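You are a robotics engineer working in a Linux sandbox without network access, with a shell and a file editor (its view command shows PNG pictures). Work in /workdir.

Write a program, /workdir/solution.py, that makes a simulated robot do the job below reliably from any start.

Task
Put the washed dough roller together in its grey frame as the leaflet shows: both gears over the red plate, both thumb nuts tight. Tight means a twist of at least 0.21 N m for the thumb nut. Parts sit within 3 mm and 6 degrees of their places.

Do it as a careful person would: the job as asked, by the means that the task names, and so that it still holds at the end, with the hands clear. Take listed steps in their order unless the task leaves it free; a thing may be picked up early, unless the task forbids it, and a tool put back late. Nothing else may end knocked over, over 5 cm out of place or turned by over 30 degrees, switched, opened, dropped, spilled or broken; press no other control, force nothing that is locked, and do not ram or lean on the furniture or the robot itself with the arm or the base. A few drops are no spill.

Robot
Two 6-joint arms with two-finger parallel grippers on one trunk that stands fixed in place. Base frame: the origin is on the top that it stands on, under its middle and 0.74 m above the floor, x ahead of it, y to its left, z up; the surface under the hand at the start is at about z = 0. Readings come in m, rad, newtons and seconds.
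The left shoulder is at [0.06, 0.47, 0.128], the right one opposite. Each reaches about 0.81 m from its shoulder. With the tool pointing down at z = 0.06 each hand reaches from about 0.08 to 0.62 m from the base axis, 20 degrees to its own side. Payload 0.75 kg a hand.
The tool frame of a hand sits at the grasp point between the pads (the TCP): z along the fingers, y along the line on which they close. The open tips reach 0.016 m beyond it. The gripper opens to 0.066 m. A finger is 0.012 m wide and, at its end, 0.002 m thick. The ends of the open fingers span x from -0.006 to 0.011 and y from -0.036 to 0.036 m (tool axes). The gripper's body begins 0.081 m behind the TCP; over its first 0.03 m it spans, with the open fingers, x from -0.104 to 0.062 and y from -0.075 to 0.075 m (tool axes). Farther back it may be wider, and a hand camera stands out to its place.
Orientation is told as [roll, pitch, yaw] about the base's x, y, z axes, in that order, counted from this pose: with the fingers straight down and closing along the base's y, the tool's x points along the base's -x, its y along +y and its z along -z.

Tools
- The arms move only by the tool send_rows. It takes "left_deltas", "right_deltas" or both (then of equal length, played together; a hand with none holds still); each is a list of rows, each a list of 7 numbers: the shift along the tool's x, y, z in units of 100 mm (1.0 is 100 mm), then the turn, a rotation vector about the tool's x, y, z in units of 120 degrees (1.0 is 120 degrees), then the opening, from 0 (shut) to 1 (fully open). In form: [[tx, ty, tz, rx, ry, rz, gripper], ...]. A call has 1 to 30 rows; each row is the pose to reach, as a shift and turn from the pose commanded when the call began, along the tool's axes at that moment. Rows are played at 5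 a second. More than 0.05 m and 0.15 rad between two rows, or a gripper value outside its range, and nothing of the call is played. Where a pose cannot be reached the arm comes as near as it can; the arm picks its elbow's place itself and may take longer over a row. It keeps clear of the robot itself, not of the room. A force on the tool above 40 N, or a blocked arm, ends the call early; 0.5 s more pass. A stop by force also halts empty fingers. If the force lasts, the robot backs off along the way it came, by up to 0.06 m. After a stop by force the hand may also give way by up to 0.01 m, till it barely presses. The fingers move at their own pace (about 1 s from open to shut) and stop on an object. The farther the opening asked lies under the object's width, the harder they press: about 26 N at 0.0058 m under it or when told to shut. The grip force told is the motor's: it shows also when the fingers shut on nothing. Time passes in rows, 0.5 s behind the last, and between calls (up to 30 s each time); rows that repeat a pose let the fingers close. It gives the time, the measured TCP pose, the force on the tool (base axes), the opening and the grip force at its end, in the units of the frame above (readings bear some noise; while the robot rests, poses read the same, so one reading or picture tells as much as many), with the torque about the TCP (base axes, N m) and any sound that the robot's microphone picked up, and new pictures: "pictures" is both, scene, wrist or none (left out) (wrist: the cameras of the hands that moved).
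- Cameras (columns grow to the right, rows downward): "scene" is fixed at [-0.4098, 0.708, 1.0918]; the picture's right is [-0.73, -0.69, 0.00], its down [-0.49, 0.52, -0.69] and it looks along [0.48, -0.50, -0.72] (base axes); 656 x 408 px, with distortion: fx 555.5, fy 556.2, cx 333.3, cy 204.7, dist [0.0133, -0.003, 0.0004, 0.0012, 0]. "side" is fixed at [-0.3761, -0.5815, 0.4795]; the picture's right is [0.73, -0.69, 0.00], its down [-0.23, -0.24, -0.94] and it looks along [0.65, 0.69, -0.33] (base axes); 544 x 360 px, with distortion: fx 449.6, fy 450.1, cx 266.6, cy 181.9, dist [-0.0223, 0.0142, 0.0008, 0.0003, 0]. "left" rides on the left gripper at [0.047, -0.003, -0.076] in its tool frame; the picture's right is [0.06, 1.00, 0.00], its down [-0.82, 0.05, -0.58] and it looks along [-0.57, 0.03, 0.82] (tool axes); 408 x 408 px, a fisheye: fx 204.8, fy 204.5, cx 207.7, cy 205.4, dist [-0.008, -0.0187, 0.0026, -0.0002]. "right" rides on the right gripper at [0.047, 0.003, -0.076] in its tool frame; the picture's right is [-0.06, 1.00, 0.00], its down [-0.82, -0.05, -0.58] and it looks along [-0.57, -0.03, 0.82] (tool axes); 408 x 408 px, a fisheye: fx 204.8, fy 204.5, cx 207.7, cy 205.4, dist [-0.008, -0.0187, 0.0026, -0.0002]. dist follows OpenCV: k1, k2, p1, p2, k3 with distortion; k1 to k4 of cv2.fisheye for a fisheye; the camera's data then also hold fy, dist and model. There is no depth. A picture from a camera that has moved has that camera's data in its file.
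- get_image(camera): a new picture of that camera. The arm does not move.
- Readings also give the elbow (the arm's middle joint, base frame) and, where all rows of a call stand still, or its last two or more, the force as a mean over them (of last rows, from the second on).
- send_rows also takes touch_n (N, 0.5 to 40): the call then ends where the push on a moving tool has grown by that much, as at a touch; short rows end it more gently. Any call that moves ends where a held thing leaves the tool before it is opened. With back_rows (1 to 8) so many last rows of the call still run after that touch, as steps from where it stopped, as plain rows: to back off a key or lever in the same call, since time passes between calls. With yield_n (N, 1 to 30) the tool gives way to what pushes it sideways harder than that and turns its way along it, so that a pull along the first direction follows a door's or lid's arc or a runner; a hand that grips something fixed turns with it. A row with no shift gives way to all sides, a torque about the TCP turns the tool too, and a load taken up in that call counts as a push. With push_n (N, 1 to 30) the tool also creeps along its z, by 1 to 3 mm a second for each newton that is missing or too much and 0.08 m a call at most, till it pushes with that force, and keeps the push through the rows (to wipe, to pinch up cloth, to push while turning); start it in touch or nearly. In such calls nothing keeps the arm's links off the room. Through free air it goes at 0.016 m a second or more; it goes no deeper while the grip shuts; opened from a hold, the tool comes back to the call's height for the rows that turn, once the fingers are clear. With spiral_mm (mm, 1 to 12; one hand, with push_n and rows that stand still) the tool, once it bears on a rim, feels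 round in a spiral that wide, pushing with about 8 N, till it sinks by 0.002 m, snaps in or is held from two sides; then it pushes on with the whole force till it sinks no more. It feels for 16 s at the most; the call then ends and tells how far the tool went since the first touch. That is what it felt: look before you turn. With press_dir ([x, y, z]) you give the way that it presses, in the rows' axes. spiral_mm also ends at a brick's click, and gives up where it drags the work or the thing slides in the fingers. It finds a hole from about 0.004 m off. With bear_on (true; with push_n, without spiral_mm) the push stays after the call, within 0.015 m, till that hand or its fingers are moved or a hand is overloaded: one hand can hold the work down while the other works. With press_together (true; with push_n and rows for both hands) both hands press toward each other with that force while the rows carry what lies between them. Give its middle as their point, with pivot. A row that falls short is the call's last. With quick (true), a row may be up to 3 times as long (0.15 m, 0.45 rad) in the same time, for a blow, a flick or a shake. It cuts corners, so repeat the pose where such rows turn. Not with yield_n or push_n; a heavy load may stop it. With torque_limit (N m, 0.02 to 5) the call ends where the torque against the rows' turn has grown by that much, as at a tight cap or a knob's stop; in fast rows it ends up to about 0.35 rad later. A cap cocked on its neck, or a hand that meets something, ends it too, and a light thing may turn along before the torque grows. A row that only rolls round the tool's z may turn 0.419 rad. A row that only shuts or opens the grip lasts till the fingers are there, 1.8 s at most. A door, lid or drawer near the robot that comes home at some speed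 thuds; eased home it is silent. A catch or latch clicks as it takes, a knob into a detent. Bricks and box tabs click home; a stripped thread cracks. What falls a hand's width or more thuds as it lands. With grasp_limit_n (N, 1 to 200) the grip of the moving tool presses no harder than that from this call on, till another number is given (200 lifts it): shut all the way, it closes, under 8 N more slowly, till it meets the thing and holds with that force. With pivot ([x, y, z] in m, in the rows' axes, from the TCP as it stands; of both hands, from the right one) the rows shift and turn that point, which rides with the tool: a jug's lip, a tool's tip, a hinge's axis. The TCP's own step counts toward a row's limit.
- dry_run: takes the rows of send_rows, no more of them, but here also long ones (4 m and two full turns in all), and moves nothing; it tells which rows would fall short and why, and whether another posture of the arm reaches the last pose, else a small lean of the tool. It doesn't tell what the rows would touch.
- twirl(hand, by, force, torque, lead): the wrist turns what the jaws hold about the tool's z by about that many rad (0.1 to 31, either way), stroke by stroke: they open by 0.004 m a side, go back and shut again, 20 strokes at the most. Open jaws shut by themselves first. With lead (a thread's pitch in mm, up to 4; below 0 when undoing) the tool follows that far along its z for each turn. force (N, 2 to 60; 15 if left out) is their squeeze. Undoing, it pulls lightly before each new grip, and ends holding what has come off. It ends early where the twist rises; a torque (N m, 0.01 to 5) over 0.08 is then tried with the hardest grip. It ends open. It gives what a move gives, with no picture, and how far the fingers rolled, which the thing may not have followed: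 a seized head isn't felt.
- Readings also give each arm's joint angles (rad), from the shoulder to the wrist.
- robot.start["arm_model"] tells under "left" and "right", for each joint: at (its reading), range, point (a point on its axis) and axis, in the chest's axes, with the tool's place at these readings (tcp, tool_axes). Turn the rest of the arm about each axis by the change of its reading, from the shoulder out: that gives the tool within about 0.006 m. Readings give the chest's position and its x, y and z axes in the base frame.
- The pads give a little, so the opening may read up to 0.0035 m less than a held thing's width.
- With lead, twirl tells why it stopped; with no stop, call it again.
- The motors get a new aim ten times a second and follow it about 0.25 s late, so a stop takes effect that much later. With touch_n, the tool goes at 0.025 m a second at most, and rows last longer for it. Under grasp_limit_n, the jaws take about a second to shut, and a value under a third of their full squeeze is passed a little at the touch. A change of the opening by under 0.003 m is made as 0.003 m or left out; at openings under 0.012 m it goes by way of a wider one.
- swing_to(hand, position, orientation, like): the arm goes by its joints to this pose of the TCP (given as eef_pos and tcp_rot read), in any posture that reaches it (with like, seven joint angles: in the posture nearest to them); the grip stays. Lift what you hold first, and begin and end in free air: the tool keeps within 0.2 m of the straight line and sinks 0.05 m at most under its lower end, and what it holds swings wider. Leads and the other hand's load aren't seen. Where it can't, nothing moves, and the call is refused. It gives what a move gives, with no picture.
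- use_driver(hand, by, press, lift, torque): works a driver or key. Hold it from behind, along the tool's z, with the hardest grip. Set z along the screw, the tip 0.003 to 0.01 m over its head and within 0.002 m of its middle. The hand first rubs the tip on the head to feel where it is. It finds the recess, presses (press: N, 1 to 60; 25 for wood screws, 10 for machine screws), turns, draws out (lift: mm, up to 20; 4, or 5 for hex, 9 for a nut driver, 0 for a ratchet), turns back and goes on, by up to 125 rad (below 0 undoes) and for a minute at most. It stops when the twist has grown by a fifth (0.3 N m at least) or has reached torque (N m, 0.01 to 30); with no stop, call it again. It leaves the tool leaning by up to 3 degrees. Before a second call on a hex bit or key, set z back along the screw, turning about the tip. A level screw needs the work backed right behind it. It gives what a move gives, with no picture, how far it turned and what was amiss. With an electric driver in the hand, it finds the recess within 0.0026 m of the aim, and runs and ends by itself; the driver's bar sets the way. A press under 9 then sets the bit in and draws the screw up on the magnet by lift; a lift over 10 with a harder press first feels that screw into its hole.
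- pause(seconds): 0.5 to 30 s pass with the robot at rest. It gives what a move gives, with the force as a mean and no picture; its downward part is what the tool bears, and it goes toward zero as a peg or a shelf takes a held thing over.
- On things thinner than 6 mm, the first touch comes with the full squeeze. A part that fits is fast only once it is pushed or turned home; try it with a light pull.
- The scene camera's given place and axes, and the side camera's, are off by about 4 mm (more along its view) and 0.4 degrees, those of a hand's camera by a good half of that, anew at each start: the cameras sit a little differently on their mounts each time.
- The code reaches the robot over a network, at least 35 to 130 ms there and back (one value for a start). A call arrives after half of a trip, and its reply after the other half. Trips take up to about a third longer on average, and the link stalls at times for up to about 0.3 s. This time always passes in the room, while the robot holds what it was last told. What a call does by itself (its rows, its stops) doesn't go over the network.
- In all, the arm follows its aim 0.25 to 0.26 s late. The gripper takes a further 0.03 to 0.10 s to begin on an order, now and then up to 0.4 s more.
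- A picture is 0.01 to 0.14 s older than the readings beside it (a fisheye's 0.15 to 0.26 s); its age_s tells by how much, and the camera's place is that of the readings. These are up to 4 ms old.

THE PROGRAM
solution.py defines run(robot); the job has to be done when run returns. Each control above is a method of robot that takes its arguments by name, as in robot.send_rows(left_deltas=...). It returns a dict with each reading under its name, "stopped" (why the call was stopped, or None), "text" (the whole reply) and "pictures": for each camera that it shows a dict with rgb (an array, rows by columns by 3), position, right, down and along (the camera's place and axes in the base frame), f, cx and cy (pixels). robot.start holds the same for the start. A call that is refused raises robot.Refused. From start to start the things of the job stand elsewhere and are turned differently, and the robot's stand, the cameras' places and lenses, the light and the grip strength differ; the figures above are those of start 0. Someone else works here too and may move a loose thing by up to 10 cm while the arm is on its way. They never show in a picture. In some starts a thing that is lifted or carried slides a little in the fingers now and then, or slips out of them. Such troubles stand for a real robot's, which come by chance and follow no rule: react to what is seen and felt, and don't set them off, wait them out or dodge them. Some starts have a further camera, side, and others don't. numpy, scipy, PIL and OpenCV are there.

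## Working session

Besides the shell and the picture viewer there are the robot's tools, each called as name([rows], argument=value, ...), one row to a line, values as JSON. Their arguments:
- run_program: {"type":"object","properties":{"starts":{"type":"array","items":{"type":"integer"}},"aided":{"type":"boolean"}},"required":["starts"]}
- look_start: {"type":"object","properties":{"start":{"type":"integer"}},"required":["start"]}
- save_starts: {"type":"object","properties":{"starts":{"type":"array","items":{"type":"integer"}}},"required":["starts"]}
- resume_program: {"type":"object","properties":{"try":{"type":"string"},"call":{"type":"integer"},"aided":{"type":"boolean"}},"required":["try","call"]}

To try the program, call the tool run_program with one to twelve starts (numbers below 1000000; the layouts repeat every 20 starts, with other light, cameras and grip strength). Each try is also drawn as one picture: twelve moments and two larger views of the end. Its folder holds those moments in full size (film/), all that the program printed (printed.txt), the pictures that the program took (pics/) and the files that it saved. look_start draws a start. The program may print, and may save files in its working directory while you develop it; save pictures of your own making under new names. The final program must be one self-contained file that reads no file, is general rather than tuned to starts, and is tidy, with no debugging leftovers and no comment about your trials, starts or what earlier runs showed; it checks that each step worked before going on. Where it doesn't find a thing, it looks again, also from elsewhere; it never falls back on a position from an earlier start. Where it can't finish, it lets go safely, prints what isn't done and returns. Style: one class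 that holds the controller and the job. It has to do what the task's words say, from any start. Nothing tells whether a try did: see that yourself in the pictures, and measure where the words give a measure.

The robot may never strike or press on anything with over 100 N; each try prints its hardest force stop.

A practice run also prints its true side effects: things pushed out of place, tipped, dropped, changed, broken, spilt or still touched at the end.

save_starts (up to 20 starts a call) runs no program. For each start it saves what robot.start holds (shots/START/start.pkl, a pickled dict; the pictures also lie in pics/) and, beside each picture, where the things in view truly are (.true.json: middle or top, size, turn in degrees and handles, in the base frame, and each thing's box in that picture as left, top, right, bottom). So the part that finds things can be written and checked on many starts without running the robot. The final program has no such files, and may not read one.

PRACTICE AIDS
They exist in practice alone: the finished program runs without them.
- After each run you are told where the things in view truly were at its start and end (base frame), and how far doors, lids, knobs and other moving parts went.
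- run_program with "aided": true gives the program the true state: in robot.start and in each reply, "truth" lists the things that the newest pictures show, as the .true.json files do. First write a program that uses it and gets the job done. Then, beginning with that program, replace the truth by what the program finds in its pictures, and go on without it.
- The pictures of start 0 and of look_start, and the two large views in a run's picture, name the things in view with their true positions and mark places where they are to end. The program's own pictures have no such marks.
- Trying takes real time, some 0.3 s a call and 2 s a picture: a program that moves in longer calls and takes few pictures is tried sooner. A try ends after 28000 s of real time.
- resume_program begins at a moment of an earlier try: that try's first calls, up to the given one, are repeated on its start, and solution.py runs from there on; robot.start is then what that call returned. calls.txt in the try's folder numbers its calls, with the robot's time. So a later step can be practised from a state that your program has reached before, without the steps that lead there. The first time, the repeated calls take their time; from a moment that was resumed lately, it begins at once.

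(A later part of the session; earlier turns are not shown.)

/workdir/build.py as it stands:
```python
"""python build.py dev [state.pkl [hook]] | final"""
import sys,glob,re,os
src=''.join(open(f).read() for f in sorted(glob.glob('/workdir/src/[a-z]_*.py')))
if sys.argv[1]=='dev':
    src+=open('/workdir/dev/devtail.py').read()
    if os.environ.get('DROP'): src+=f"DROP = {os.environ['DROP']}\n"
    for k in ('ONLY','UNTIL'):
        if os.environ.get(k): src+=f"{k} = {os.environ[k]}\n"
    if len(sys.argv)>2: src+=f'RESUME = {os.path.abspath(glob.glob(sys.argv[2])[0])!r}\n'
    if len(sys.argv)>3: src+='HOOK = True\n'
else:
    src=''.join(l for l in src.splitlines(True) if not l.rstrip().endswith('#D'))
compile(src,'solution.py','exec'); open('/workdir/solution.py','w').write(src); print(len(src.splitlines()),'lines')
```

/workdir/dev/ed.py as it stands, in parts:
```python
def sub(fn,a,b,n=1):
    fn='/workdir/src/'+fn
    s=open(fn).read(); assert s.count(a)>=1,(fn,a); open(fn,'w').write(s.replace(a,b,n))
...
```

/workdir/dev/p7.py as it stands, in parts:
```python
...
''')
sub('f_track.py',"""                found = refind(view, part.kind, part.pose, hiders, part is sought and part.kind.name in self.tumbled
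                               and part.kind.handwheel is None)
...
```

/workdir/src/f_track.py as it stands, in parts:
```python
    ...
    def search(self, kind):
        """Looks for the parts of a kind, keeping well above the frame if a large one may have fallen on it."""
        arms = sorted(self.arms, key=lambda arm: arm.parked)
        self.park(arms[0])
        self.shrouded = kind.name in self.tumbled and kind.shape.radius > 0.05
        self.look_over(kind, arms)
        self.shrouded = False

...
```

```bash
cd /workdir/dev; python - <<'E'
from ed import *
sub('f_track.py',"self.shrouded = kind.name in self.tumbled and kind.shape.radius > 0.05","self.shrouded = bool(kind.name in self.tumbled and kind.shape.radius > 0.05)")
E
cd /workdir; grep -n "aloft" src/*.py | cut -c1-170; DROP=0.7 ONLY='[0]' UNTIL=0 python build.py dev; cat src/a_geometry.py src/d_arms.py
```

```text
src/e_job.py:42:    return max(LOOK_HEIGHT, part.aloft * (0.15 - apply(part.pose, part.kind.skin)[:, 2].min()))
src/e_job.py:51:    return not part.aloft and slant(part.kind, part.pose) < 0.2
src/f_track.py:22:            if part is sought or (span < far and not part.aloft
src/f_track.py:58:            self.enlist(Bunch(kind=kind, pose=grounded(view, kind.shape, found), score=found.score, aloft=False,
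src/f_track.py:128:            part.aloft = clearance(apply(part.pose, kind.skin) * [1, 1, 0] + Z * 4 * MM, [(FRAME, self.frame)]) < 0
src/g_plan.py:131:        now = np.inf if part.aloft else self.awkwardness(kind, part.pose, picks)
src/g_plan.py:132:        rests = [rest for rest in kind.rests if part.aloft or slant(kind, rest) < awry + 0.5]
src/g_plan.py:175:        parts = [part for part in parts if part.aloft] or parts
src/h_act.py:49:        if self.come_in(arm, goal, path, part.aloft or way.room < JAW_ROOM / 2):
src/h_act.py:52:            if 0.5 * grasp.width < arm.width and -6 * MM < arm.width - grasp.width < (3 + 3 * part.aloft) * MM:
src/h_act.py:74:            if part.aloft:
src/h_act.py:89:            if part.aloft:
src/h_act.py:92:        self.back_out(arm, way.path, free=not part.aloft)
src/h_act.py:120:        part.pose, part.span, part.aloft = arm.tool @ arm.held, 0.3, False
src/h_act.py:331:        part.pose, part.span, part.aloft = part.pose @ rigid(offset[:3], offset[3:]), 0.0, True
src/h_act.py:405:                cleared = all(map(self.all_seen, self.to_do()[:1])) and not any(part.aloft for part in self.loose)
2323 lines
"""Puts the dough roller together as its leaflet shows.

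Things are found by their colour and measured by laying their edge models over the pictures.
The fixed frame serves as the gauge that calibrates both arms. Every part is measured in the
hand before it is set in, and again in its place after it has been let go.
Poses are 4 x 4 matrices in the base frame; model sizes are written in millimetres.
"""
import itertools
from contextlib import suppress
from types import SimpleNamespace as Bunch

import cv2
import numpy as np
from scipy import ndimage
from scipy.spatial import ConvexHull
from scipy.spatial.transform import Rotation

cv2.setNumThreads(1)

MM, DEG = 1e-3, np.pi / 180
X, Y, Z = np.eye(3)
TOOL_DOWN = np.diag([-1.0, 1.0, -1.0, 1.0])


# ---------------------------------------------------------------- poses

def rigid(position=(0, 0, 0), rotvec=(0, 0, 0)):
    pose = np.eye(4)
    pose[:3, :3] = cv2.Rodrigues(np.array(rotvec, float))[0]
    pose[:3, 3] = position
    return pose


def turn(axis, angle):
    return rigid(rotvec=np.multiply(axis, angle))


def from_axes(axes, position):
    u, _, v = np.linalg.svd(np.transpose(axes))
    pose = rigid(position)
    pose[:3, :3] = u @ v
    return pose


def inverse(pose):
    back = np.eye(4)
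    back[:3, :3] = pose[:3, :3].T
    back[:3, 3] = -pose[:3, 3] @ pose[:3, :3]
    return back


def apply(pose, points):
    return points @ pose[:3, :3].T + pose[:3, 3]


def twist(pose):
    """Shift and rotation vector of a pose."""
    return np.r_[pose[:3, 3], Rotation.from_matrix(pose[:3, :3]).as_rotvec()]


def about(centre, motion):
    """The motion, given in the axes of the pose `centre`, as a motion in the base frame."""
    return centre @ motion @ inverse(centre)


def raised(pose, height):
    return rigid(Z * height) @ pose


def between(start, end, share):
    """The pose that lies a share of the way from one pose to another."""
    step = twist(inverse(start) @ end) * share
    return start @ rigid(step[:3], step[3:])


def norm(vectors):
    return np.sqrt(np.sum(np.square(vectors), -1))


def unit(vectors):
    return vectors / (norm(vectors)[..., None] + 1e-12)


def angle_of(pose):
    return np.arccos(np.clip((np.trace(pose[:3, :3]) - 1) / 2, -1, 1))


# ---------------------------------------------------------------- arm kinematics
# Joints: waist, shoulder, elbow, forearm roll, wrist pitch, wrist roll.

def chain(arm, q):
    """Tool pose, and a point on each joint's axis with that axis."""
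    waist = turn(Z, q[0])
    fore = waist @ turn(Y, q[1] + q[2])
    wrist = fore @ turn(Z, q[3])
    tool = wrist @ turn(Y, q[4]) @ turn(Z, q[5])
    lean = q[1] + arm.crank
    elbow = arm.shoulder + arm.lengths[0] * (np.sin(lean) * waist[:3, 0] + np.cos(lean) * Z)
    centre = elbow + arm.lengths[1] * fore[:3, 2]
    tool[:3, 3] = centre + arm.lengths[2] * tool[:3, 2]
    points = np.array([arm.shoulder, arm.shoulder, elbow, centre, centre, centre])
    axes = np.array([Z, waist[:3, 1], waist[:3, 1], fore[:3, 2], wrist[:3, 1], tool[:3, 2]])
    return tool, points, axes


def forward(arm, q):
    return chain(arm, q)[0]


def jacobian(arm, q, point):
    _, points, axes = chain(arm, q)
    return np.vstack([np.cross(axes, point - points).T, axes.T])


def wrist_offset(arm, tool):
    return tool[:3, 3] - arm.lengths[2] * tool[:3, 2] - arm.shoulder


def solve_joints(arm, tool, roll_near=0.0):
    """Elbow-up joints for a tool pose; a pose out of reach gives a straight elbow."""
    upper, fore, _ = arm.lengths
    reach = wrist_offset(arm, tool)
    bend = np.arccos(np.clip((reach @ reach - upper ** 2 - fore ** 2) / (2 * upper * fore), -1, 1))
    waist = np.arctan2(reach[1], reach[0])
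    lean = (np.arctan2(norm(reach[:2]), reach[2])
            - np.arctan2(fore * np.sin(bend), upper + fore * np.cos(bend)))
    rest = (turn(Z, waist) @ turn(Y, lean + bend))[:3, :3].T @ tool[:3, :3]
    roll = np.arctan2(rest[2, 1], -rest[2, 0])
    roll += 2 * np.pi * np.round((roll_near - roll) / (2 * np.pi))
    return np.array([waist, lean - arm.crank, bend + arm.crank, np.arctan2(rest[1, 2], rest[0, 2]),
                     np.arccos(np.clip(rest[2, 2], -1, 1)), roll])


def gravity_load(arm, q, payload=0.0):
    """Relative moment of the arm's weight, and of a payload in its hand, about each joint."""
    tool, points, axes = chain(arm, q)
    load = np.zeros(6)
    hand = tool[:3, 3] - 0.1 * tool[:3, 2]
    for place, mass, joints in ((points[2], 0.5, 2), (points[4], 0.5, 4), (hand, 1.0, 6),
                                (tool[:3, 3], payload, 6)):
        lever = place - points[:joints]
        load[:joints] += mass * (axes[:joints, 1] * lever[:, 0] - axes[:joints, 0] * lever[:, 1])
    return load


# ---------------------------------------------------------------- edge models

def box(x0, x1, y0, y1, z0, z1):
    return np.array(list(itertools.product((x0, x1), (y0, y1), (z0, z1))), float)


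def ring(radius, z, x=0.0, y=0.0):
    angles = np.linspace(0, 2 * np.pi, 25)
    return np.c_[x + radius * np.cos(angles), y + radius * np.sin(angles), np.full(25, z)]


def cylinder(radius, z0, z1, x=0.0, y=0.0):
    return np.vstack([ring(radius, z0, x, y)[1:], ring(radius, z1, x, y)[1:]])


def disc(radius, x0, x1):
    """A cylinder along x."""
    return cylinder(radius, x0, x1)[:, [2, 0, 1]]


def solid(pieces):
    """A union of convex pieces, each given by its corners."""
    hulls = [ConvexHull(np.asarray(piece) * MM) for piece in pieces]
    planes = [h.equations[np.unique(np.round(h.equations * 1e5).astype(int), True, axis=0)[1]]
              for h in hulls]
    corners = np.vstack([h.points for h in hulls])
    low, high = corners.min(0), corners.max(0)
    return Bunch(hulls=hulls, planes=np.vstack(planes), corners=corners, centre=(low + high) / 2,
                 half=(high - low) / 2, radius=norm(high - low) / 2,
                 first=np.cumsum([0] + [len(p) for p in planes[:-1]]))


def distance(shape, points):
    """How far at least each point lies outside the shape; below zero inside it."""
    heights = points @ shape.planes[:, :3].T + shape.planes[:, 3]
    return np.maximum.reduceat(heights, shape.first, axis=1).min(1)


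def clearance(points, things, far=0.03):
    """Least distance of the points from the (shape, pose) things, counted up to `far`."""
    least = far
    middle = points.mean(0)
    radius = norm(points - middle).max()
    for shape, pose in things:
        if norm(apply(pose, shape.centre) - middle) < radius + shape.radius + least:
            local = (points - pose[:3, 3]) @ pose[:3, :3]
            local = local[(np.abs(local - shape.centre) < shape.half + max(least, 0)).all(1)]
            if len(local):
                least = min(least, distance(shape, local).min())
    return least


def hides(shape, eye, points, grow=-0.06 * MM):
    """Which of the sight lines from the eye to the points pass through the shape."""
    gap = (grow - shape.planes[:, :3] @ eye - shape.planes[:, 3]).astype(np.float32)
    rate = ((points - eye) @ shape.planes[:, :3].T).astype(np.float32)
    rate[np.abs(rate) < 1e-9] = 1e-9
    crossing = gap / rate
    enter = np.maximum.reduceat(np.where(rate < 0, crossing, 0), shape.first, axis=1)
    leave = np.minimum.reduceat(np.where(rate > 0, crossing, 1), shape.first, axis=1)
    return (np.maximum(enter, 0) < np.minimum(leave, 1)).any(1)


def edge_model(pieces, lines=(), step=1.0):
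    """A solid with sample points along its creases, its outline edges and any drawn lines."""
    shape = solid(pieces)
    edges = []
    for hull in shape.hulls:
        normal = hull.equations[:, :3]
        for a, neighbours in enumerate(hull.neighbors):
            for k, b in enumerate(neighbours):
                if a < b and normal[a] @ normal[b] < 0.9995:
                    edges.append((*hull.points[np.delete(hull.simplices[a], k)], normal[a], normal[b]))
    for line in lines:
        edges += [(a * MM, b * MM, Z, -Z) for a, b in zip(line[:-1], line[1:])]
    samples = []
    for start, end, left, right in edges:
        count = max(1, round(norm(end - start) / (step * MM)))
        samples += [(start + (end - start) * (k + 0.5) / count, unit(end - start), left, right)
                    for k in range(count)]
    points, along, left, right = np.transpose(samples, (1, 0, 2))
    across = np.cross(along, left)
    filled = sum(6 * (distance(shape, points + 0.05 * MM * (np.cos(a) * left + np.sin(a) * across)) < 0)
                 for a in (np.arange(60) + 0.37) * 6 * DEG)
    bend = (left * right).sum(1)
    keep = np.where(bend > 0.93, filled <= 190, (np.abs(filled - 183) > 23) & (filled < 345))
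    keep = np.flatnonzero(keep | (bend < -0.999))
    keep = keep[np.unique(np.round(points[keep] * 2e4).astype(int), True, axis=0)[1]]
    keep = np.random.default_rng(0).permutation(keep)
    shape.points, shape.along = points[keep], along[keep]
    shape.left, shape.right, shape.smooth = left[keep], right[keep], bend[keep] > 0.93
    return shape


def surface_points(shape, spacing):
    """Points spread over the faces of a solid."""
    found = []
    for hull in shape.hulls:
        for corners in hull.points[hull.simplices]:
            n = int(norm(corners - np.roll(corners, 1, 0)).max() / (0.6 * spacing)) + 1
            i, j = np.triu_indices(n + 1)
            found.append(np.c_[i, j - i, n - j] @ corners / n)
    found = np.vstack(found)
    return found[np.unique(np.floor(found / spacing).astype(int), True, axis=0)[1]]


# ---------------------------------------------------------------- the arms

JOINTS = [0, 1, 3, 4, 5, 6]
JOINT_LOW = np.array([-2.8, -1.6, 0.0, -2.4, 0.35, -2.95])
JOINT_HIGH = np.array([2.8, 1.15, 2.7, 2.4, 2.12, 2.95])
LEAST_BEND = 0.36
# About how far the hand moves when a joint turns by one radian.
JOINT_SWEEP = np.array([0.5, 0.5, 0.3, 0.2, 0.2, 0.1])
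# What the readings may be off by: joint zeros; sag of shoulder, elbow and wrist; the camera's mount.
ERROR_SPREAD = np.array([18, 10, 8, 40, 30, 50, 10, 10, 30, 0.4, 0.4, 0.7, 3, 3, 3]) * 1e-3
# How far a joint's aim leads the joint: a constant, by its load, by its way, and by both.
LAG = np.array([[0, 0, 3, 0], [6, -44, 16, 0], [0, -17, 10, 0], [0, 0, 4, 0], [0, 0, 4.5, 0], [0, 0, 5, 0]]) * 1e-3
LAG_SPREAD = np.array([[1, 0, 1.5, 0], [5, 12, 4, 6], [4, 12, 3, 6], [1, 30, 2, 0], [1, 30, 2, 0], [1, 0, 2, 0]]) * 1e-3
AIM_SCATTER = np.array([2, 2.5, 3, 3, 3.5, 3]) * 1e-3


def read_tool(reading, name):
    tool = rigid(reading[name + '_eef_pos'])
    tool[:3, :3] = Rotation.from_euler('xyz', reading[name + '_tcp_rot']).as_matrix()
    return tool @ TOOL_DOWN


def make_arm(start, name):
    model = start['arm_model'][name]
    outward = 1 if name == 'left' else -1
    points = np.vstack([np.array(model['point'])[[1, 3, 5]], model['tcp']]) + start['chest position']
    links = np.diff(points, axis=0)
    heading = turn(Z, -outward * model['at'][0])[:3, 0]
    return Bunch(name=name, outward=outward, shoulder=points[0], lengths=norm(links),
                 crank=np.arctan2(links[0] @ heading, links[0, 2]) - model['at'][1],
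                 errors=np.zeros(15), lag=LAG.copy(), lag_doubt=np.array([np.diag(s ** 2) for s in LAG_SPREAD]),
                 aim=None, aim_known=False, grip=1.0, part=None, grasp=None, held=None, parked=False,
                 idle_torques=[])


def true_joints(arm, q, errors):
    sag = np.zeros(6)
    sag[[1, 2, 4]] = errors[6:9]
    return q + errors[:6] + sag * gravity_load(arm, q)


def true_tool(arm, q):
    return forward(arm, true_joints(arm, q, arm.errors))


def true_camera(arm, q, errors):
    return forward(arm, true_joints(arm, q, errors)) @ arm.mount @ rigid(errors[9:12], errors[12:])


def joints_for(arm, tool, roll_near=0.0):
    """The joint readings at which the tool truly has this pose."""
    q = solve_joints(arm, tool, roll_near)
    return 2 * q - true_joints(arm, q, arm.errors)


def within_range(arm, joints, known):
    """The joints kept to the arm's range, which takes in joints that it is known to reach."""
    low = JOINT_LOW + np.eye(6)[2] * (arm.crank + LEAST_BEND)
    return np.clip(joints, np.minimum(low, known), np.maximum(JOINT_HIGH, known))


def strain(arm, tool):
    """How awkward a tool pose is for the arm; infinite beyond its range."""
    if norm(wrist_offset(arm, tool)) > arm.lengths[:2].sum():
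        return np.inf
    q = solve_joints(arm, tool) - arm.errors[:6]
    room, bend = np.minimum(q - JOINT_LOW, JOINT_HIGH - q).min(), q[2] - arm.crank
    if room < 0 or bend < LEAST_BEND:
        return np.inf
    return (max(0, 0.8 - bend) / 0.15) ** 2 + (max(0, 0.25 - room) / 0.1) ** 2


def crowding(tool, opening, things):
    """How tight a spot the hand is in; infinite where it would touch something."""
    points = apply(tool, hand_points(opening))
    gap = min(clearance(points, things, 12 * MM), points[-len(PALM_POINTS):, 2].min() - 8 * MM)
    return np.inf if gap < MM or points[:, 2].min() < MM else (4 - gap / (3 * MM)) ** 2


def lag_terms(arm, q, way):
    load = gravity_load(arm, q, arm.part.kind.mass if arm.part else 0.0)
    return np.c_[np.ones(6), load, way, way * np.abs(load)]


def learn_lag(arm, way):
    """One Kalman step for each joint that was driven in free air."""
    terms = lag_terms(arm, arm.q, way)
    for joint in np.flatnonzero(way):
        doubt, term = arm.lag_doubt[joint], terms[joint]
        doubt[0, 0] += (0.2 * AIM_SCATTER[joint]) ** 2
        gain = doubt @ term / (term @ doubt @ term + AIM_SCATTER[joint] ** 2)
        miss = arm.aim[joint] - arm.q[joint] - arm.lag[joint] @ term
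        arm.lag[joint] += gain * np.clip(miss, -0.012, 0.012)
        doubt -= np.outer(gain, term @ doubt)


def best_nudge(slopes, miss):
    """The joint step that mends a miss best, given that every joint that moves adds its own scatter."""
    best, least = np.zeros(6), miss @ miss
    scatter = (slopes ** 2).sum(0) * AIM_SCATTER ** 2
    for chosen in map(np.array, itertools.product((False, True), repeat=6)):
        columns = slopes * chosen
        step = np.linalg.solve(columns.T @ columns + 400 * np.eye(6), columns.T @ miss)
        cost = np.sum((miss - columns @ step) ** 2) + 0.4 * scatter[chosen].sum() + 0.02 * chosen.sum()
        if cost < least:
            best, least = step, cost
    return best


def hand_pose(position, yaw=0.0, pitch=0.0):
    """A tool pose whose camera faces along the yaw, with the fingers pitched that way."""
    return rigid(position, Z * yaw) @ turn(Y, -pitch) @ TOOL_DOWN
```

run_program(starts=[6,2,14,12,7,11], aided=true)

```text
start 6: the program ran to its end; ended at 215 s after 93 calls; force stops 0; side effects: none; picture: runs/025_start6/film.png
truly, at the start (base frame, m): lower bearing block middle [0.545, -0.217, 0.009], turned -103.0 degrees; lower bearing block middle [0.429, -0.181, 0.009], turned -144.0 degrees; middle bearing block middle [0.29, -0.11, 0.021], turned 128.0 degrees; middle bearing block middle [0.16, 0.083, 0.021], turned -41.0 degrees; upper bearing block middle [0.214, -0.084, 0.019], turned 46.0 degrees; upper bearing block middle [0.55, -0.298, 0.019], turned 37.0 degrees; handwheel roller middle [0.269, 0.346, 0.036], turned -68.0 degrees; plain roller middle [0.349, 0.388, 0.036], turned -68.0 degrees; dough chute middle [0.522, 0.35, 0.017], turned 115.0 degrees; dough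 chute middle [0.277, -0.217, 0.017], turned 71.0 degrees; bridge bar middle [0.458, 0.164, 0.006], turned -102.0 degrees; thumb nut middle [0.504, 0.489, 0.008], turned 16.0 degrees; thumb nut middle [0.368, -0.214, 0.008], turned -148.0 degrees; dough roller leaflet middle [0.634, 0.07, 0.133], turned -90.0 degrees; roller rest middle [0.305, 0.376, 0.02], turned -68.0 degrees
truly, at the end (base frame, m): lower bearing block middle [0.32, 0.005, 0.039], turned -90.0 degrees; lower bearing block middle [0.32, 0.135, 0.039], turned -90.0 degrees; middle bearing block middle [0.29, -0.11, 0.021], turned 128.0 degrees; middle bearing block middle [0.16, 0.083, 0.021], turned -41.0 degrees; upper bearing block middle [0.214, -0.084, 0.019], turned 46.0 degrees; upper bearing block middle [0.55, -0.298, 0.019], turned 37.0 degrees; handwheel roller middle [0.269, 0.346, 0.036], turned -68.0 degrees; plain roller middle [0.349, 0.388, 0.036], turned -68.0 degrees; dough chute middle [0.522, 0.35, 0.017], turned 115.0 degrees; dough chute middle [0.277, -0.217, 0.017], turned 71.0 degrees; bridge bar middle [0.458, 0.164, 0.006], turned -102.0 degrees; thumb nut middle [0.504, 0.489, 0.008], turned 16.0 degrees; thumb nut middle [0.368, -0.214, 0.008], turned -148.0 degrees; roller rest middle [0.305, 0.376, 0.02], turned -68.0 degrees
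calls 93 pics 28 cpu 31

start 2: the program ran to its end; ended at 699 s after 282 calls; force stops 0; side effects: none; picture: runs/025_start2/film.png
truly, at the start (base frame, m): lower bearing block middle [0.352, -0.111, 0.009], turned 27.0 degrees; lower bearing block middle [0.245, -0.1, 0.009], turned -8.0 degrees; middle bearing block middle [0.088, -0.039, 0.021], turned -107.0 degrees; middle bearing block middle [0.411, -0.106, 0.021], turned -154.0 degrees; upper bearing block middle [0.266, -0.247, 0.019], turned -35.0 degrees; upper bearing block middle [0.358, -0.189, 0.019], turned -81.0 degrees; handwheel roller middle [0.215, 0.35, 0.036], turned -93.0 degrees; plain roller middle [0.305, 0.354, 0.036], turned -93.0 degrees; dough chute middle [0.439, 0.259, 0.017], turned 62.0 degrees; dough chute middle [0.485, -0.132, 0.017], turned -96.0 degrees; bridge bar middle [0.468, 0.103, 0.006], turned 87.0 degrees; thumb nut middle [0.585, 0.378, 0.008], turned 162.0 degrees; thumb nut middle [0.431, -0.032, 0.008], turned 71.0 degrees; roller rest middle [0.259, 0.362, 0.02], turned -93.0 degrees; dough roller leaflet middle [0.631, 0.064, 0.133], turned -90.0 degrees
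truly, at the end (base frame, m): lower bearing block middle [0.32, 0.005, 0.039], turned 90.0 degrees; lower bearing block middle [0.32, 0.135, 0.039], turned -90.0 degrees; middle bearing block middle [0.088, -0.039, 0.021], turned -107.0 degrees; middle bearing block middle [0.411, -0.106, 0.021], turned -154.0 degrees; upper bearing block middle [0.266, -0.247, 0.019], turned -35.0 degrees; upper bearing block middle [0.358, -0.189, 0.019], turned -81.0 degrees; handwheel roller middle [0.215, 0.35, 0.036], turned -93.0 degrees; plain roller middle [0.305, 0.354, 0.036], turned -93.0 degrees; dough chute middle [0.439, 0.259, 0.017], turned 62.0 degrees; dough chute middle [0.485, -0.132, 0.017], turned -96.0 degrees; bridge bar middle [0.468, 0.103, 0.006], turned 87.0 degrees; thumb nut middle [0.585, 0.378, 0.008], turned 162.0 degrees; thumb nut middle [0.431, -0.032, 0.008], turned 71.0 degrees; roller rest middle [0.259, 0.362, 0.02], turned -93.0 degrees
calls 282 pics 80 cpu 167

start 14: the program ran to its end; ended at 341 s after 154 calls; force stops 0; side effects: none; picture: runs/025_start14/film.png
truly, at the start (base frame, m): lower bearing block middle [0.384, -0.113, 0.009], turned 56.0 degrees; lower bearing block middle [0.153, -0.071, 0.009], turned -164.0 degrees; middle bearing block middle [0.259, -0.208, 0.021], turned 109.0 degrees; middle bearing block middle [0.259, -0.152, 0.021], turned -100.0 degrees; upper bearing block middle [0.466, -0.29, 0.019], turned 166.0 degrees; upper bearing block middle [0.318, -0.11, 0.019], turned 14.0 degrees; handwheel roller middle [0.204, 0.36, 0.036], turned -100.0 degrees; plain roller middle [0.294, 0.353, 0.036], turned -100.0 degrees; dough chute middle [0.42, 0.469, 0.017], turned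 14.0 degrees; dough chute middle [0.396, -0.196, 0.017], turned -169.0 degrees; bridge bar middle [0.479, -0.001, 0.006], turned -87.0 degrees; thumb nut middle [0.5, 0.31, 0.008], turned 105.0 degrees; thumb nut middle [0.538, -0.252, 0.008], turned 11.0 degrees; dough roller leaflet middle [0.634, 0.07, 0.133], turned -90.0 degrees; roller rest middle [0.25, 0.367, 0.02], turned -100.0 degrees
truly, at the end (base frame, m): lower bearing block middle [0.32, 0.005, 0.039], turned -89.0 degrees; lower bearing block middle [0.32, 0.135, 0.039], turned -90.0 degrees; middle bearing block middle [0.259, -0.208, 0.021], turned 109.0 degrees; middle bearing block middle [0.259, -0.152, 0.021], turned -100.0 degrees; upper bearing block middle [0.466, -0.29, 0.019], turned 166.0 degrees; upper bearing block middle [0.318, -0.11, 0.019], turned 14.0 degrees; handwheel roller middle [0.204, 0.36, 0.036], turned -100.0 degrees; plain roller middle [0.294, 0.353, 0.036], turned -100.0 degrees; dough chute middle [0.416, 0.503, 0.017], turned 91.0 degrees; dough chute middle [0.396, -0.196, 0.017], turned -169.0 degrees; bridge bar middle [0.479, -0.001, 0.006], turned -87.0 degrees; thumb nut middle [0.5, 0.31, 0.008], turned 105.0 degrees; thumb nut middle [0.538, -0.252, 0.008], turned 11.0 degrees; roller rest middle [0.25, 0.367, 0.02], turned -100.0 degrees
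calls 154 pics 48 cpu 61

start 12: the program ran to its end; ended at 330 s after 144 calls; force stops 0; side effects: none; picture: runs/025_start12/film.png
truly, at the start (base frame, m): lower bearing block middle [0.442, -0.262, 0.009], turned 43.0 degrees; lower bearing block middle [0.183, -0.155, 0.009], turned 110.0 degrees; middle bearing block middle [0.274, -0.097, 0.021], turned 25.0 degrees; middle bearing block middle [0.306, -0.174, 0.021], turned 124.0 degrees; upper bearing block middle [0.184, 0.094, 0.019], turned -17.0 degrees; upper bearing block middle [0.361, -0.109, 0.019], turned 36.0 degrees; handwheel roller middle [0.244, 0.323, 0.036], turned -56.0 degrees; plain roller middle [0.314, 0.38, 0.036], turned -56.0 degrees; dough chute middle [0.516, 0.423, 0.017], turned -73.0 degrees; dough chute middle [0.541, -0.318, 0.017], turned -146.0 degrees; bridge bar middle [0.45, 0.276, 0.006], turned -88.0 degrees; thumb nut middle [0.429, 0.436, 0.008], turned 119.0 degrees; thumb nut middle [0.374, -0.185, 0.008], turned -154.0 degrees; roller rest middle [0.273, 0.359, 0.02], turned -56.0 degrees
truly, at the end (base frame, m): lower bearing block middle [0.32, 0.135, 0.039], turned -90.0 degrees; lower bearing block middle [0.32, 0.005, 0.039], turned -90.0 degrees; middle bearing block middle [0.274, -0.097, 0.021], turned 25.0 degrees; middle bearing block middle [0.306, -0.174, 0.021], turned 124.0 degrees; upper bearing block middle [0.184, 0.094, 0.019], turned -17.0 degrees; upper bearing block middle [0.361, -0.109, 0.019], turned 36.0 degrees; handwheel roller middle [0.244, 0.323, 0.036], turned -56.0 degrees; plain roller middle [0.314, 0.38, 0.036], turned -56.0 degrees; dough chute middle [0.516, 0.423, 0.017], turned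 -73.0 degrees; dough chute middle [0.541, -0.318, 0.017], turned -146.0 degrees; bridge bar middle [0.45, 0.276, 0.006], turned -88.0 degrees; thumb nut middle [0.429, 0.436, 0.008], turned 119.0 degrees; thumb nut middle [0.374, -0.185, 0.008], turned -154.0 degrees; roller rest middle [0.273, 0.359, 0.02], turned -56.0 degrees
calls 144 pics 41 cpu 60

start 7: the program ran to its end; ended at 358 s after 158 calls; force stops 0; side effects: none; picture: runs/025_start7/film.png
truly, at the start (base frame, m): lower bearing block middle [0.199, 0.103, 0.009], turned 121.0 degrees; lower bearing block middle [0.173, -0.054, 0.009], turned 27.0 degrees; middle bearing block middle [0.415, -0.209, 0.021], turned -71.0 degrees; middle bearing block middle [0.431, -0.352, 0.021], turned 172.0 degrees; upper bearing block middle [0.358, 0.147, 0.019], turned 25.0 degrees; upper bearing block middle [0.635, -0.249, 0.019], turned 36.0 degrees; handwheel roller middle [0.329, 0.341, 0.036], turned -126.0 degrees; plain roller middle [0.407, 0.295, 0.036], turned -126.0 degrees; dough chute middle [0.448, 0.14, 0.017], turned 180.0 degrees; dough chute middle [0.318, -0.298, 0.017], turned -77.0 degrees; bridge bar middle [0.456, 0.018, 0.006], turned -87.0 degrees; thumb nut middle [0.58, 0.316, 0.008], turned 82.0 degrees; thumb nut middle [0.2, -0.141, 0.008], turned 66.0 degrees; dough roller leaflet middle [0.62, 0.026, 0.133], turned -90.0 degrees; roller rest middle [0.374, 0.327, 0.02], turned -126.0 degrees
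truly, at the end (base frame, m): lower bearing block middle [0.32, 0.085, 0.039], turned 90.0 degrees; lower bearing block middle [0.32, -0.045, 0.039], turned -90.0 degrees; middle bearing block middle [0.415, -0.209, 0.021], turned -71.0 degrees; middle bearing block middle [0.431, -0.352, 0.021], turned 172.0 degrees; upper bearing block middle [0.358, 0.147, 0.019], turned 25.0 degrees; upper bearing block middle [0.635, -0.249, 0.019], turned 36.0 degrees; handwheel roller middle [0.329, 0.341, 0.036], turned -126.0 degrees; plain roller middle [0.407, 0.295, 0.036], turned -126.0 degrees; dough chute middle [0.448, 0.14, 0.017], turned 180.0 degrees; dough chute middle [0.318, -0.298, 0.017], turned -77.0 degrees; bridge bar middle [0.456, 0.018, 0.006], turned -87.0 degrees; thumb nut middle [0.58, 0.316, 0.008], turned 82.0 degrees; thumb nut middle [0.2, -0.141, 0.008], turned 66.0 degrees; roller rest middle [0.374, 0.327, 0.02], turned -126.0 degrees
calls 158 pics 48 cpu 58

start 11: the program ran to its end; ended at 436 s after 167 calls; force stops 0; side effects: none; picture: runs/025_start11/film.png
truly, at the start (base frame, m): lower bearing block middle [0.335, -0.162, 0.009], turned 160.0 degrees; lower bearing block middle [0.207, -0.053, 0.009], turned -154.0 degrees; middle bearing block middle [0.308, -0.241, 0.021], turned -100.0 degrees; middle bearing block middle [0.138, 0.047, 0.021], turned -8.0 degrees; upper bearing block middle [0.25, -0.146, 0.019], turned -101.0 degrees; upper bearing block middle [0.454, -0.094, 0.019], turned 97.0 degrees; handwheel roller middle [0.213, 0.342, 0.036], turned -112.0 degrees; plain roller middle [0.3, 0.316, 0.036], turned -112.0 degrees; dough chute middle [0.408, 0.291, 0.017], turned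 93.0 degrees; dough chute middle [0.559, -0.283, 0.017], turned 58.0 degrees; bridge bar middle [0.447, 0.064, 0.006], turned -101.0 degrees; thumb nut middle [0.496, 0.47, 0.008], turned -91.0 degrees; thumb nut middle [0.368, -0.229, 0.008], turned -90.0 degrees; roller rest middle [0.26, 0.339, 0.02], turned -112.0 degrees; dough roller leaflet middle [0.624, 0.115, 0.133], turned -92.0 degrees
truly, at the end (base frame, m): lower bearing block middle [0.32, 0.005, 0.039], turned 90.0 degrees; lower bearing block middle [0.32, 0.135, 0.039], turned 90.0 degrees; middle bearing block middle [0.308, -0.241, 0.021], turned -100.0 degrees; middle bearing block middle [0.138, 0.047, 0.021], turned -8.0 degrees; upper bearing block middle [0.25, -0.146, 0.019], turned -101.0 degrees; upper bearing block middle [0.454, -0.094, 0.019], turned 97.0 degrees; handwheel roller middle [0.213, 0.342, 0.036], turned -112.0 degrees; plain roller middle [0.3, 0.316, 0.036], turned -112.0 degrees; dough chute middle [0.408, 0.291, 0.017], turned 93.0 degrees; dough chute middle [0.559, -0.283, 0.017], turned 58.0 degrees; bridge bar middle [0.447, 0.064, 0.006], turned -101.0 degrees; thumb nut middle [0.496, 0.47, 0.008], turned -91.0 degrees; thumb nut middle [0.368, -0.229, 0.008], turned -90.0 degrees; roller rest middle [0.26, 0.339, 0.02], turned -112.0 degrees
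calls 167 pics 63 cpu 98
```

```bash
cd /workdir; python dev/sum.py 025 24; grep -h "improvised\|gripped" runs/025*/log.txt | cut -c1-130 | head -30
```

```text
025_start11
 51 p20 ! DROP lower bearing block [-64.8 1.7 171.2] <lower bearing>
 53 p20 SLIP lower bearing block [ 320. 137. 172.7] <lower bearing>
 79 p32   frame 0.0 0.0 [ 0. 0. 0. 0. 0. 0.] <lower bearing>
 81 p33   frame 0.0 0.0 [ 0. 0. 0. 0. 0. 0.] <lower bearing>
 98 p39 ! inspect lower bearing block [ 315.8 139. 39.8] 5 0.83 (([ 317.1, 138.4, 39.5]), ([ 0., -0., 1.])) <lower bearing>
 98 p39 ! adopted lower bearing block <lower bearing>
111 p42 ! DROP lower bearing block [ 66.8 -0.4 162.8] <lower bearing>
113 p42    > send_rows heard: thud <lower bearing>
113 p42 SLIP lower bearing block [ 319.1 5.9 162.6] <lower bearing>
133 p51   frame 0.0 0.0 [ 0. 0. 0. 0. 0. 0.] <lower bearing>
139 p54   frame 0.0 0.0 [ 0. 0. 0. 0. 0. 0.] <lower bearing>
141 p55   frame 0.0 0.0 [ 0. 0. 0. 0. 0. 0.] <lower bearing>
159 p61 ! inspect lower bearing block [ 322.7 10.3 40.8] 5 0.71 (([ 319.7, 7.6, 38.9]), ([-0., 0., 1.])) <lower bearing>
159 p61 ! adopted lower bearing block <lower bearing>
025_start12
 54 p21 STOP send_rows heard: thud | stopped in row 12 (right hand): the held thing left the tool; the commanded pose is now the measured one at [253. <lower bearing>
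 54 p21 SLIP lower bearing block [266.8 -51.3 160.5] <lower bearing>
025_start14
 54 p21 ! DROP lower bearing block [-73.2 -4. 211.3] <lower bearing>
 56 p21    > send_rows heard: thud <lower bearing>
 56 p21 SLIP lower bearing block [ 318.2 143.1 210.9] <lower bearing>
 82 p33   frame 0.0 0.0 [ 0. 0. 0. 0. 0. 0.] <lower bearing>
 84 p34   frame 0.0 0.0 [ 0. 0. 0. 0. 0. 0.] <lower bearing>
 90 p36   unlist upper bearing block [ 254.5 28.1] 0.53 0.08 0.2 <lower bearing>
025_start2
 55 p20 ! DROP lower bearing block [ 65.3 -2.4 152.9] <lower bearing>
 57 p20 SLIP lower bearing block [ 314.2 5.8 150.9] <lower bearing>
 77 p29   frame 0.0 0.0 [ 0. 0. 0. 0. 0. 0.] <lower bearing>
 83 p32   frame 0.0 0.0 [ 0. 0. 0. 0. 0. 0.] <lower bearing>
 85 p33   frame 0.0 0.0 [ 0. 0. 0. 0. 0. 0.] <lower bearing>
101 p39 ! inspect lower bearing block [ 315.5 6.1 124. ] 5 0.78 (([ 316.9, 6.2, 127.6]), ([-0. , 0.5, 0.9])) <lower bearing>
135 p45   unlist lower bearing block [ 238.1 -107.2] 0.37 0.6 0.29 <lower bearing>
149 p47 ! DROP lower bearing block [ 12.4 -14.9 168.2] <lower bearing>
151 p47    > send_rows heard: thud <lower bearing>
151 p47 SLIP lower bearing block [ 302.2 57.8 167.1] <lower bearing>
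176 p59   frame 0.0 0.0 [ 0. 0. 0. 0. 0. 0.] <lower bearing>
178 p60   frame 0.0 0.0 [ 0. 0. 0. 0. 0. 0.] <lower bearing>
194 p66 ! inspect lower bearing block [ 330.9 102.4 22.1] 5 0.8 (([ 331.4, 101.8, 19.4]), ([-1., -0., 0.])) <lower bearing>
219 p68   held 0.5 0.8 0.84 [ -3.2 -1.6 11.5 2. -30.4 -5.6] w 17.2 <lower bearing>
222 p69   held 0.48 0.92 0.89 [-1.3 -0.2 15.5 0.2 -5.3 -6.1] w 17.2 <lower bearing>
233 p71   unlist lower bearing block [ 169. -140.] 0.25 0.44 0.15 <lower bearing>
025_start6

025_start7
 52 p20 ! DROP lower bearing block [ 95.5 -46.9 140.5] <lower bearing>
 54 p20    > send_rows heard: thud <lower bearing>
 54 p20 SLIP lower bearing block [276.4 -73.3 140.7] <lower bearing>
 73 p29   frame 0.0 0.01 [ 0. 0. 0. 0. 0. 0.] <lower bearing>
 79 p32   frame 0.0 0.0 [ 0. 0. 0. 0. 0. 0.] <lower bearing>
 81 p33   frame 0.0 0.0 [ 0. 0. 0. 0. 0. 0.] <lower bearing>
122 p40 ! DROP lower bearing block [-78.8 -92.5 124.9] <lower bearing>
124 p40    > send_rows heard: thud <lower bearing>
124 p40 SLIP lower bearing block [ 229.7 99.9 124.8] <lower bearing>
 47 p19   gripped 22.3 [-0.1 -0.2 -0.5 -0. -0.2 -0.3]
108 p41   gripped 22.3 [ 0.3 1.3 1.3 0.5 -0.6 -0.2]
 51 p20   gripped 22.2 [-0.4 0.7 -0.1 0. -0.3 0.4]
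 76 p28   gripped 22.2 [ 0.6 1.5 -0.4 1.1 -0.3 -0.4]
101 p33   gripped 21.8 [ 1.3 0.2 -0. 0.3 -0.3 0.3]
121 p36   gripped 22.2 [ 0.5 0.2 -0.8 -0.1 -0.2 -0.2]
 50 p20   gripped 22.3 [ 0.1 0.1 0.1 0.1 -0.1 0.3]
100 p38   gripped 22.3 [ 0.4 -0.9 -0.9 -0. 0.2 0.2]
132 p43   gripped 22.3 [ 0.4 0.8 1. -0.1 0.1 0.3]
 52 p19   gripped 22.2 [-0.1 0.7 1.4 0.5 -0.4 0. ]
117 p40   gripped 22.4 [ 1.2 -0.4 0.1 0.1 -0.4 0.2]
146 p46   gripped 22.4 [-1.3 0.3 -1.3 -0. 0.3 0.2]
194 p66   improvised [(17, 3.0, 18), (18, 2.8, 18), (19, 2.7, 18), (19, 2.3, 18)]
217 p67   gripped 17.4 [ 1.9 -1.7 -0.8 -0.4 -0.2 0.5]
242 p72   gripped 22.2 [-0.1 -0.4 -0.4 -0.2 -0.1 -0.4]
261 p75   gripped 22.2 [ 0.9 -0.2 0.8 -0.3 0.3 -0.1]
 49 p19   gripped 22.3 [-0.1 -1. -1.3 -0.5 0.1 0.2]
 72 p23   gripped 22.3 [-0.6 -0.7 0.4 -0.1 -0.1 -0.5]
 48 p19   gripped 22.3 [-1.1 0.9 1. 0.5 0. -0.1]
 92 p35   gripped 22.3 [-0.6 -0.1 0.5 -0.1 -0.2 0.2]
119 p39   gripped 22.3 [ 0.2 -0.1 0.4 -0.1 -0.2 -0. ]
138 p43   gripped 22.3 [-0.4 1. -1.1 0.2 0. -0.1]
```

```bash
cd /workdir; ls runs | tail -8; grep -n "self.shrouded = " src/*.py; grep -h "SLIP" runs/01[0-9]*/log.txt runs/02[0-5]*/log.txt | wc -l; for f in runs/0*/log.txt; do grep -H "held thing left" $f | cut -c1-40; done | awk '{print $1,$2}' | head -40; for f in runs/0*/log.txt; do grep -A1 "held thing left" $f | grep SLIP | cut -c1-70; done
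```

```text
024_start6
024_start7
025_start11
025_start12
025_start14
025_start2
025_start6
025_start7
src/e_job.py:71:        self.shrouded = self.shaken = False
src/f_track.py:153:        self.shrouded = bool(kind.name in self.tumbled and kind.shape.radius > 0.05)
src/f_track.py:155:        self.shrouded = False
63
runs/008_start17/log.txt:290 p49
runs/008_start17/log.txt:290 p49
runs/013_start2/log.txt:574 p80
runs/014_start34/log.txt:184 p41
runs/015_start76/log.txt:288 p59
runs/017_start101/log.txt: 75
runs/017_start102/log.txt:145 p37
runs/017_start110/log.txt:162 p41
runs/018_start101/log.txt: 53
runs/018_start101/log.txt:193 p56
runs/018_start114/log.txt: 77
runs/018_start114/log.txt:753 p97
runs/018_start115/log.txt:323 p72
runs/018_start118/log.txt:184 p44
runs/018_start119/log.txt:134 p36
runs/019_start10/log.txt: 98
runs/019_start5/log.txt:171 p41
runs/019_start5/log.txt:738 p119STOP
runs/019_start9/log.txt: 75
runs/019_start9/log.txt:825 p165STOP
runs/023_start9/log.txt:767 p13
runs/024_start12/log.txt: 94
runs/025_start12/log.txt: 54
574 p80 SLIP the part has slipped out of the fingers thumb nut [ 325.8
184 p41 SLIP middle bearing block [ 229.2 58.2 129.2]
288 p59 SLIP dough chute [ 470.1 -273.3 49. ]
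 75 p25 SLIP lower bearing block [ 434.2 -242.9 93.7]
145 p37 SLIP middle bearing block [340.5 -30.3 168.1]
162 p41 SLIP middle bearing block [ 171.8 -156.4 133.1]
 53 p21 SLIP lower bearing block [ 355.4 -454.1 44.6]
193 p56 SLIP lower bearing block [ 94.8 128.7 61.9]
 77 p26 SLIP lower bearing block [339.6 -50.1 153.2]
323 p72 SLIP bridge bar [322.2 -33.7 177.9]
184 p44 SLIP plain roller [ 296.7 145.5 216.1]
134 p36 SLIP middle bearing block [214. -71.8 133.5]
 98 p29 SLIP handwheel roller [ 188.1 71.7 180.4]
171 p41 SLIP middle bearing block [ 174.5 -182.1 37.1]
738 p119SLIP thumb nut [141.9 -65.7 57.1]
 75 p25 SLIP lower bearing block [ 119.3 -208.6 46.4]
825 p165SLIP thumb nut [ 105.5 104.2 72.5]
767 p13 SLIP thumb nut [ 61.6 -84.4 215.6]
 94 p27 SLIP lower bearing block [ 141. 5.5 42.3]
 54 p21 SLIP lower bearing block [266.8 -51.3 160.5]
```

```bash
cd /workdir; python dev/sum.py 019_start4 30; grep "lumps" runs/019_start4/log.txt | cut -c1-220 | head; cat dev/show.py; cat dev/lib.py
```

```text
019_start4
252 p53 ! DROP upper bearing block [-10.1 -43.8 174.7] <upper bearing>
254 p53    > send_rows heard: thud <upper bearing>
254 p53 SLIP upper bearing block [ 275.4 78. 174.6] <upper bearing>
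279 p65   frame 0.0 0.0 [ 0. 0. 0. 0. 0. 0.] <upper bearing>
281 p66   frame 0.0 0.0 [ 0. 0. 0. 0. 0. 0.] <upper bearing>
294 p72 ! inspect upper bearing block [ 289.4 67.2 36.1] 5 0.0 False <upper bearing>
300 p74   frame 0.0 0.0 [ 0. 0. 0. 0. 0. 0.] <upper bearing>
306 p76   frame 0.0 0.0 [ 0. 0. 0. 0. 0. 0.] <upper bearing>
308 p77 ! inspect upper bearing block [ 61.9 324.2 108.5] 5 0.2 (([ 69.1, 356.3, 101.7]), ([-0.2, -0.7, 0.7])) <upper bearing>
312 p79   frame 0.0 0.0 [ 0. 0. 0. 0. 0. 0.] <upper bearing>
315 p80   frame 0.0 0.0 [ 0. 0. 0. 0. 0. 0.] <upper bearing>
321 p82   frame 0.0 0.0 [ 0. 0. 0. 0. 0. 0.] <upper bearing>
321 p82 ! inspect upper bearing block [ 207.6 490.3 158.4] 5 0.17 (([ 174.4, 486.7, 137.5]), ([-0.4, -0.6, -0.7])) <upper bearing>
331 p86 ! inspect upper bearing block [ 31.5 55.4 95.6] 4 0.27 (([ 6.8, 35.1, 75.2]), ([-0.2, -0.9, 0.4])) <upper bearing>
348 p94   frame 0.0 0.0 [ 0. 0. 0. 0. 0. 0.] <upper bearing>
354 p97   frame 0.0 0.0 [ 0. 0. 0. 0. 0. 0.] <upper bearing>
356 p98   frame 0.0 0.0 [ 0. 0. 0. 0. 0. 0.] <upper bearing>
361 p100  frame 0.0 0.0 [ 0. 0. 0. 0. 0. 0.] <upper bearing>
364 p101  frame 0.0 0.0 [ 0. 0. 0. 0. 0. 0.] <upper bearing>
366 p102  frame 0.0 0.0 [ 0. 0. 0. 0. 0. 0.] <upper bearing>
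369 p103  frame 0.0 0.0 [ 0. 0. 0. 0. 0. 0.] <upper bearing>
371 p104  frame 0.0 0.0 [ 0. 0. 0. 0. 0. 0.] <upper bearing>
371 p104! inspect upper bearing block [ 318.8 -621.1 14.5] 5 0.29 (([ 315.8, -611.7, 27.1]), ([ 0.6, 0.7, -0.5])) <upper bearing>
381 p108! inspect upper bearing block [ 26.3 -50.3 50.9] 4 0.26 (([ 4. , -29.2, 67.9]), ([ 0.1, -0.9, 0.3])) <upper bearing>
383 p109NO PLAN upper bearing block 0 [] [13] <upper bearing>
400 p117  frame 0.0 0.0 [ 0. 0. 0. 0. 0. 0.] <upper bearing>
406 p120  frame 0.0 0.0 [ 0. 0. 0. 0. 0. 0.] <upper bearing>
408 p121  frame 0.0 0.0 [ 0. 0. 0. 0. 0. 0.] <upper bearing>
413 p123  frame 0.0 0.0 [ 0. 0. 0. 0. 0. 0.] <upper bearing>
416 p124  frame 0.0 0.0 [ 0. 0. 0. 0. 0. 0.] <upper bearing>
284 p67   lumps [(2452, ([ 138.2, 408.5, 56. ])), (746, ([ 291.1, 81. , 46.8])), (160, ([ 61.9, 324.2, 108.5])), (76, ([ 207.6, 490.3, 158.4])), (51, ([ 31.5, 55.4, 95.6]))]
294 p72   lumps [(405, ([ 144.4, 364.9, 32.5])), (308, ([ 289.4, 67.2, 36.1])), (24, ([ 50.1, 23.1, 95.4])), (24, ([ 53. , 9.7, 35.3])), (15, ([ 311.1, 152. , 17.6]))]
308 p77   lumps [(4802, ([-14.3, 416.4, 50.6])), (604, ([ 151.9, 379. , 27.2])), (16, ([ 141.8, 363.7, 99.5])), (9, ([-48.1, 362. , 131.8])), (9, ([ 25., 369., 12.]))]
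321 p82   lumps [(2965, ([ 140.4, 470.8, 62. ])), (17, ([ 142.4, 664.2, 121.5])), (9, ([ 84.1, 548.7, 127.1])), (7, ([ 158., 425., 10.])), (3, ([ 137. , 448.3, 163.7]))]
331 p86   lumps [(1178, ([ 76.2, 361. , 60.7])), (178, ([ 292.7, 87.7, 45.9])), (5, ([ 277. , 76.4, 91.8])), (3, ([263., -9., 26.])), (2, ([ 60. , 313. , 134.5]))]
359 p99   lumps [(2452, ([ 138.2, 408.5, 56. ])), (1862, ([ 114.6, -404.6, 67.7])), (946, ([ 315.6, -615.1, 27.3])), (934, ([ 294.8, 73.5, 41. ])), (160, ([ 61.9, 324.2, 108.5]))]
371 p104  lumps [(1414, ([ 318.8, -621.1, 14.5])), (9, ([ 270.8, -634.3, 59.4])), (4, ([ 357.5, -604. , 71.5])), (2, ([ 273.5, -597. , 68. ])), (1, ([ 270., -611., 61.]))]
381 p108  lumps [(48, ([ 34.8, -351.9, 35.5])), (30, ([ 106.7, -388.4, 37.2])), (8, ([ 91.5, -365.1, 14.6])), (3, ([-54.3, -62.7, 159. ])), (3, ([ 11., -373., 12.]))]
411 p122  lumps [(1866, ([ 114.7, -403.6, 67.5])), (931, ([ 316.1, -614.9, 27.3])), (228, ([ 35.7, -48.8, 60. ])), (152, ([ 291.6, 57.5, 55.1])), (82, ([ 238.9, -453.8, 153. ]))]
423 p127  lumps [(1409, ([ 318.9, -621.5, 14.5])), (10, ([ 271.4, -634.1, 60.3])), (8, ([ 356.6, -607.5, 68.9])), (3, ([ 274.7, -597. , 70.3])), (1, ([ 270., -611., 61.]))]
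"""show.py run pics(e.g. 3,5-9) [scale] [cols] [raw] [x0,y0,x1,y1]"""
from lib import *
d=load(sys.argv[1]); want=[]
for t in sys.argv[2].split(','):
    a=t.split('-'); want+=list(range(int(a[0]),int(a[-1])+1))
sc=float(sys.argv[3]) if len(sys.argv)>3 else 1.1; ims=[]
raw=len(sys.argv)>5 and sys.argv[5]=='raw'; bx=eval(sys.argv[6]) if len(sys.argv)>6 else None
for n in want:
    S=[s for s in d['snaps'] if s['pic']==n]
    if S:
        s=S[-1]; ims.append(overlay(snapview(d,s),[] if raw else dec(s['things']),sc,hiders=dec(s['hiders']),label=f"p{n} c{s['call']} {s['tag']}",box_=bx))
    elif n<len(d['pics']):
        p=dict(d['pics'][n]); p['rgb']=cv2.imdecode(p['rgb'],1); ims.append(overlay(make_view(p),[],sc,label=f'p{n}',box_=bx))
sheet(ims,cols=int(sys.argv[4]) if len(sys.argv)>4 else 4)
"""dev access to the final-style sources"""
import sys,glob,os,pickle,json,time
_src=''.join(open(f).read() for f in sorted(glob.glob('/workdir/src/[a-z]_*.py')))
_src+=open('/workdir/dev/devtail.py').read()
open('/tmp/all_src.py','w').write(_src)
exec(compile(_src,'/tmp/all_src.py','exec'))
np.set_printoptions(suppress=True,precision=2,linewidth=170)
def shot(n): return pickle.load(open(f'/workdir/shots/{n}/start.pkl','rb'))
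def truth(n): return json.load(open(f'/workdir/shots/{n}/all.json'))
def overlay(view,things=(),scale=2,gamma=.7,hiders=(),pts=(),label=None,box_=None):
    im=(255*(np.clip(view.rgb,0,255)/255)**gamma).astype(np.uint8)
    im=cv2.resize(im,None,fx=scale,fy=scale,interpolation=cv2.INTER_CUBIC)
    cols=[(255,0,0),(0,255,255),(255,0,255),(0,255,0),(255,255,0),(0,0,255)]
    P=[apply(p,s.points[visible_edges(view,s,p,[h for h in hiders if h[1] is not p],700)[0]]) for s,p in things]+list(pts)
    for i,X_ in enumerate(P):
        if len(X_):
            for u in (project(view,X_)+.5)*scale-.5:
                if abs(u).max()<9999: cv2.circle(im,(int(u[0]*8),int(u[1]*8)),min(7,max(1,int(scale*2.5))),cols[i%6],-1,cv2.LINE_AA,3)
    if box_ is not None:
        x0,y0,x1,y1=[int(v*scale) for v in box_]; im=np.ascontiguousarray(im[y0:y1,x0:x1])
    if label is not None: cv2.putText(im,str(label),(4,16),0,.55,(0,0,0),3); cv2.putText(im,str(label),(4,16),0,.55,(255,255,0),1)
    return im
def sheet(ims,fn='/workdir/v/a.png',cols=3,scale=1):
    h=max(i.shape[0] for i in ims); w=max(i.shape[1] for i in ims)
    o=[np.pad(i,((0,h-i.shape[0]),(0,w-i.shape[1]),(0,0))) for i in ims]
    while len(o)%cols: o.append(o[0]*0)
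    im=np.vstack([np.hstack(o[i:i+cols]) for i in range(0,len(o),cols)])
    if scale!=1: im=cv2.resize(im,None,fx=scale,fy=scale,interpolation=cv2.INTER_AREA)
    cv2.imwrite(fn,im[:,:,::-1])

def rundir(r):
    return sorted(glob.glob(f'/workdir/runs/{int(r):03d}_*' if str(r).isdigit() else f'/workdir/runs/{r}'))[0]
def load(r):
    d=pickle.load(open(rundir(r)+'/dev.pkl','rb')); d['pics']=[None]+[next(iter(x['pictures'].values())) for n,k,x in d['log'] if n=='get_image']; return d
def snapview(d,s):
    p=dict(d['pics'][s['pic']]); p['rgb']=cv2.imdecode(p['rgb'],1); v=make_view(p); v.pose=s['pose']
    v.fingers=list(zip([FINGERS[1],FINGERS[-1],RAIL],s['fingers'])); return v
def dec(L): return [(eval(n),p) for n,p in L]

def unpack_reply(r):
    return dict(r,pictures={c:dict(p,rgb=cv2.imdecode(p['rgb'],1)) for c,p in r['pictures'].items()})
class Tape:
    """gives recorded pictures"""
    def __init__(s,d): s.start=unpack_reply(d['log'][0][2]); s.next=None
    def get_image(s,camera): return unpack_reply(s.next)
def replay_view(job,d,pic):
    """the view number pic as look() would give it"""
    n=0
    for name,k,r in d['log']:
        if name=='get_image':
            n+=1
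            if n==pic:
                arm=[a for a in job.arms if a.name==k['camera']][0]; job.robot=Tape(d); job.robot.next=r
                return arm,job.look(arm)
        elif 'left_eef_pos' in r: job.take_reading(r)
```

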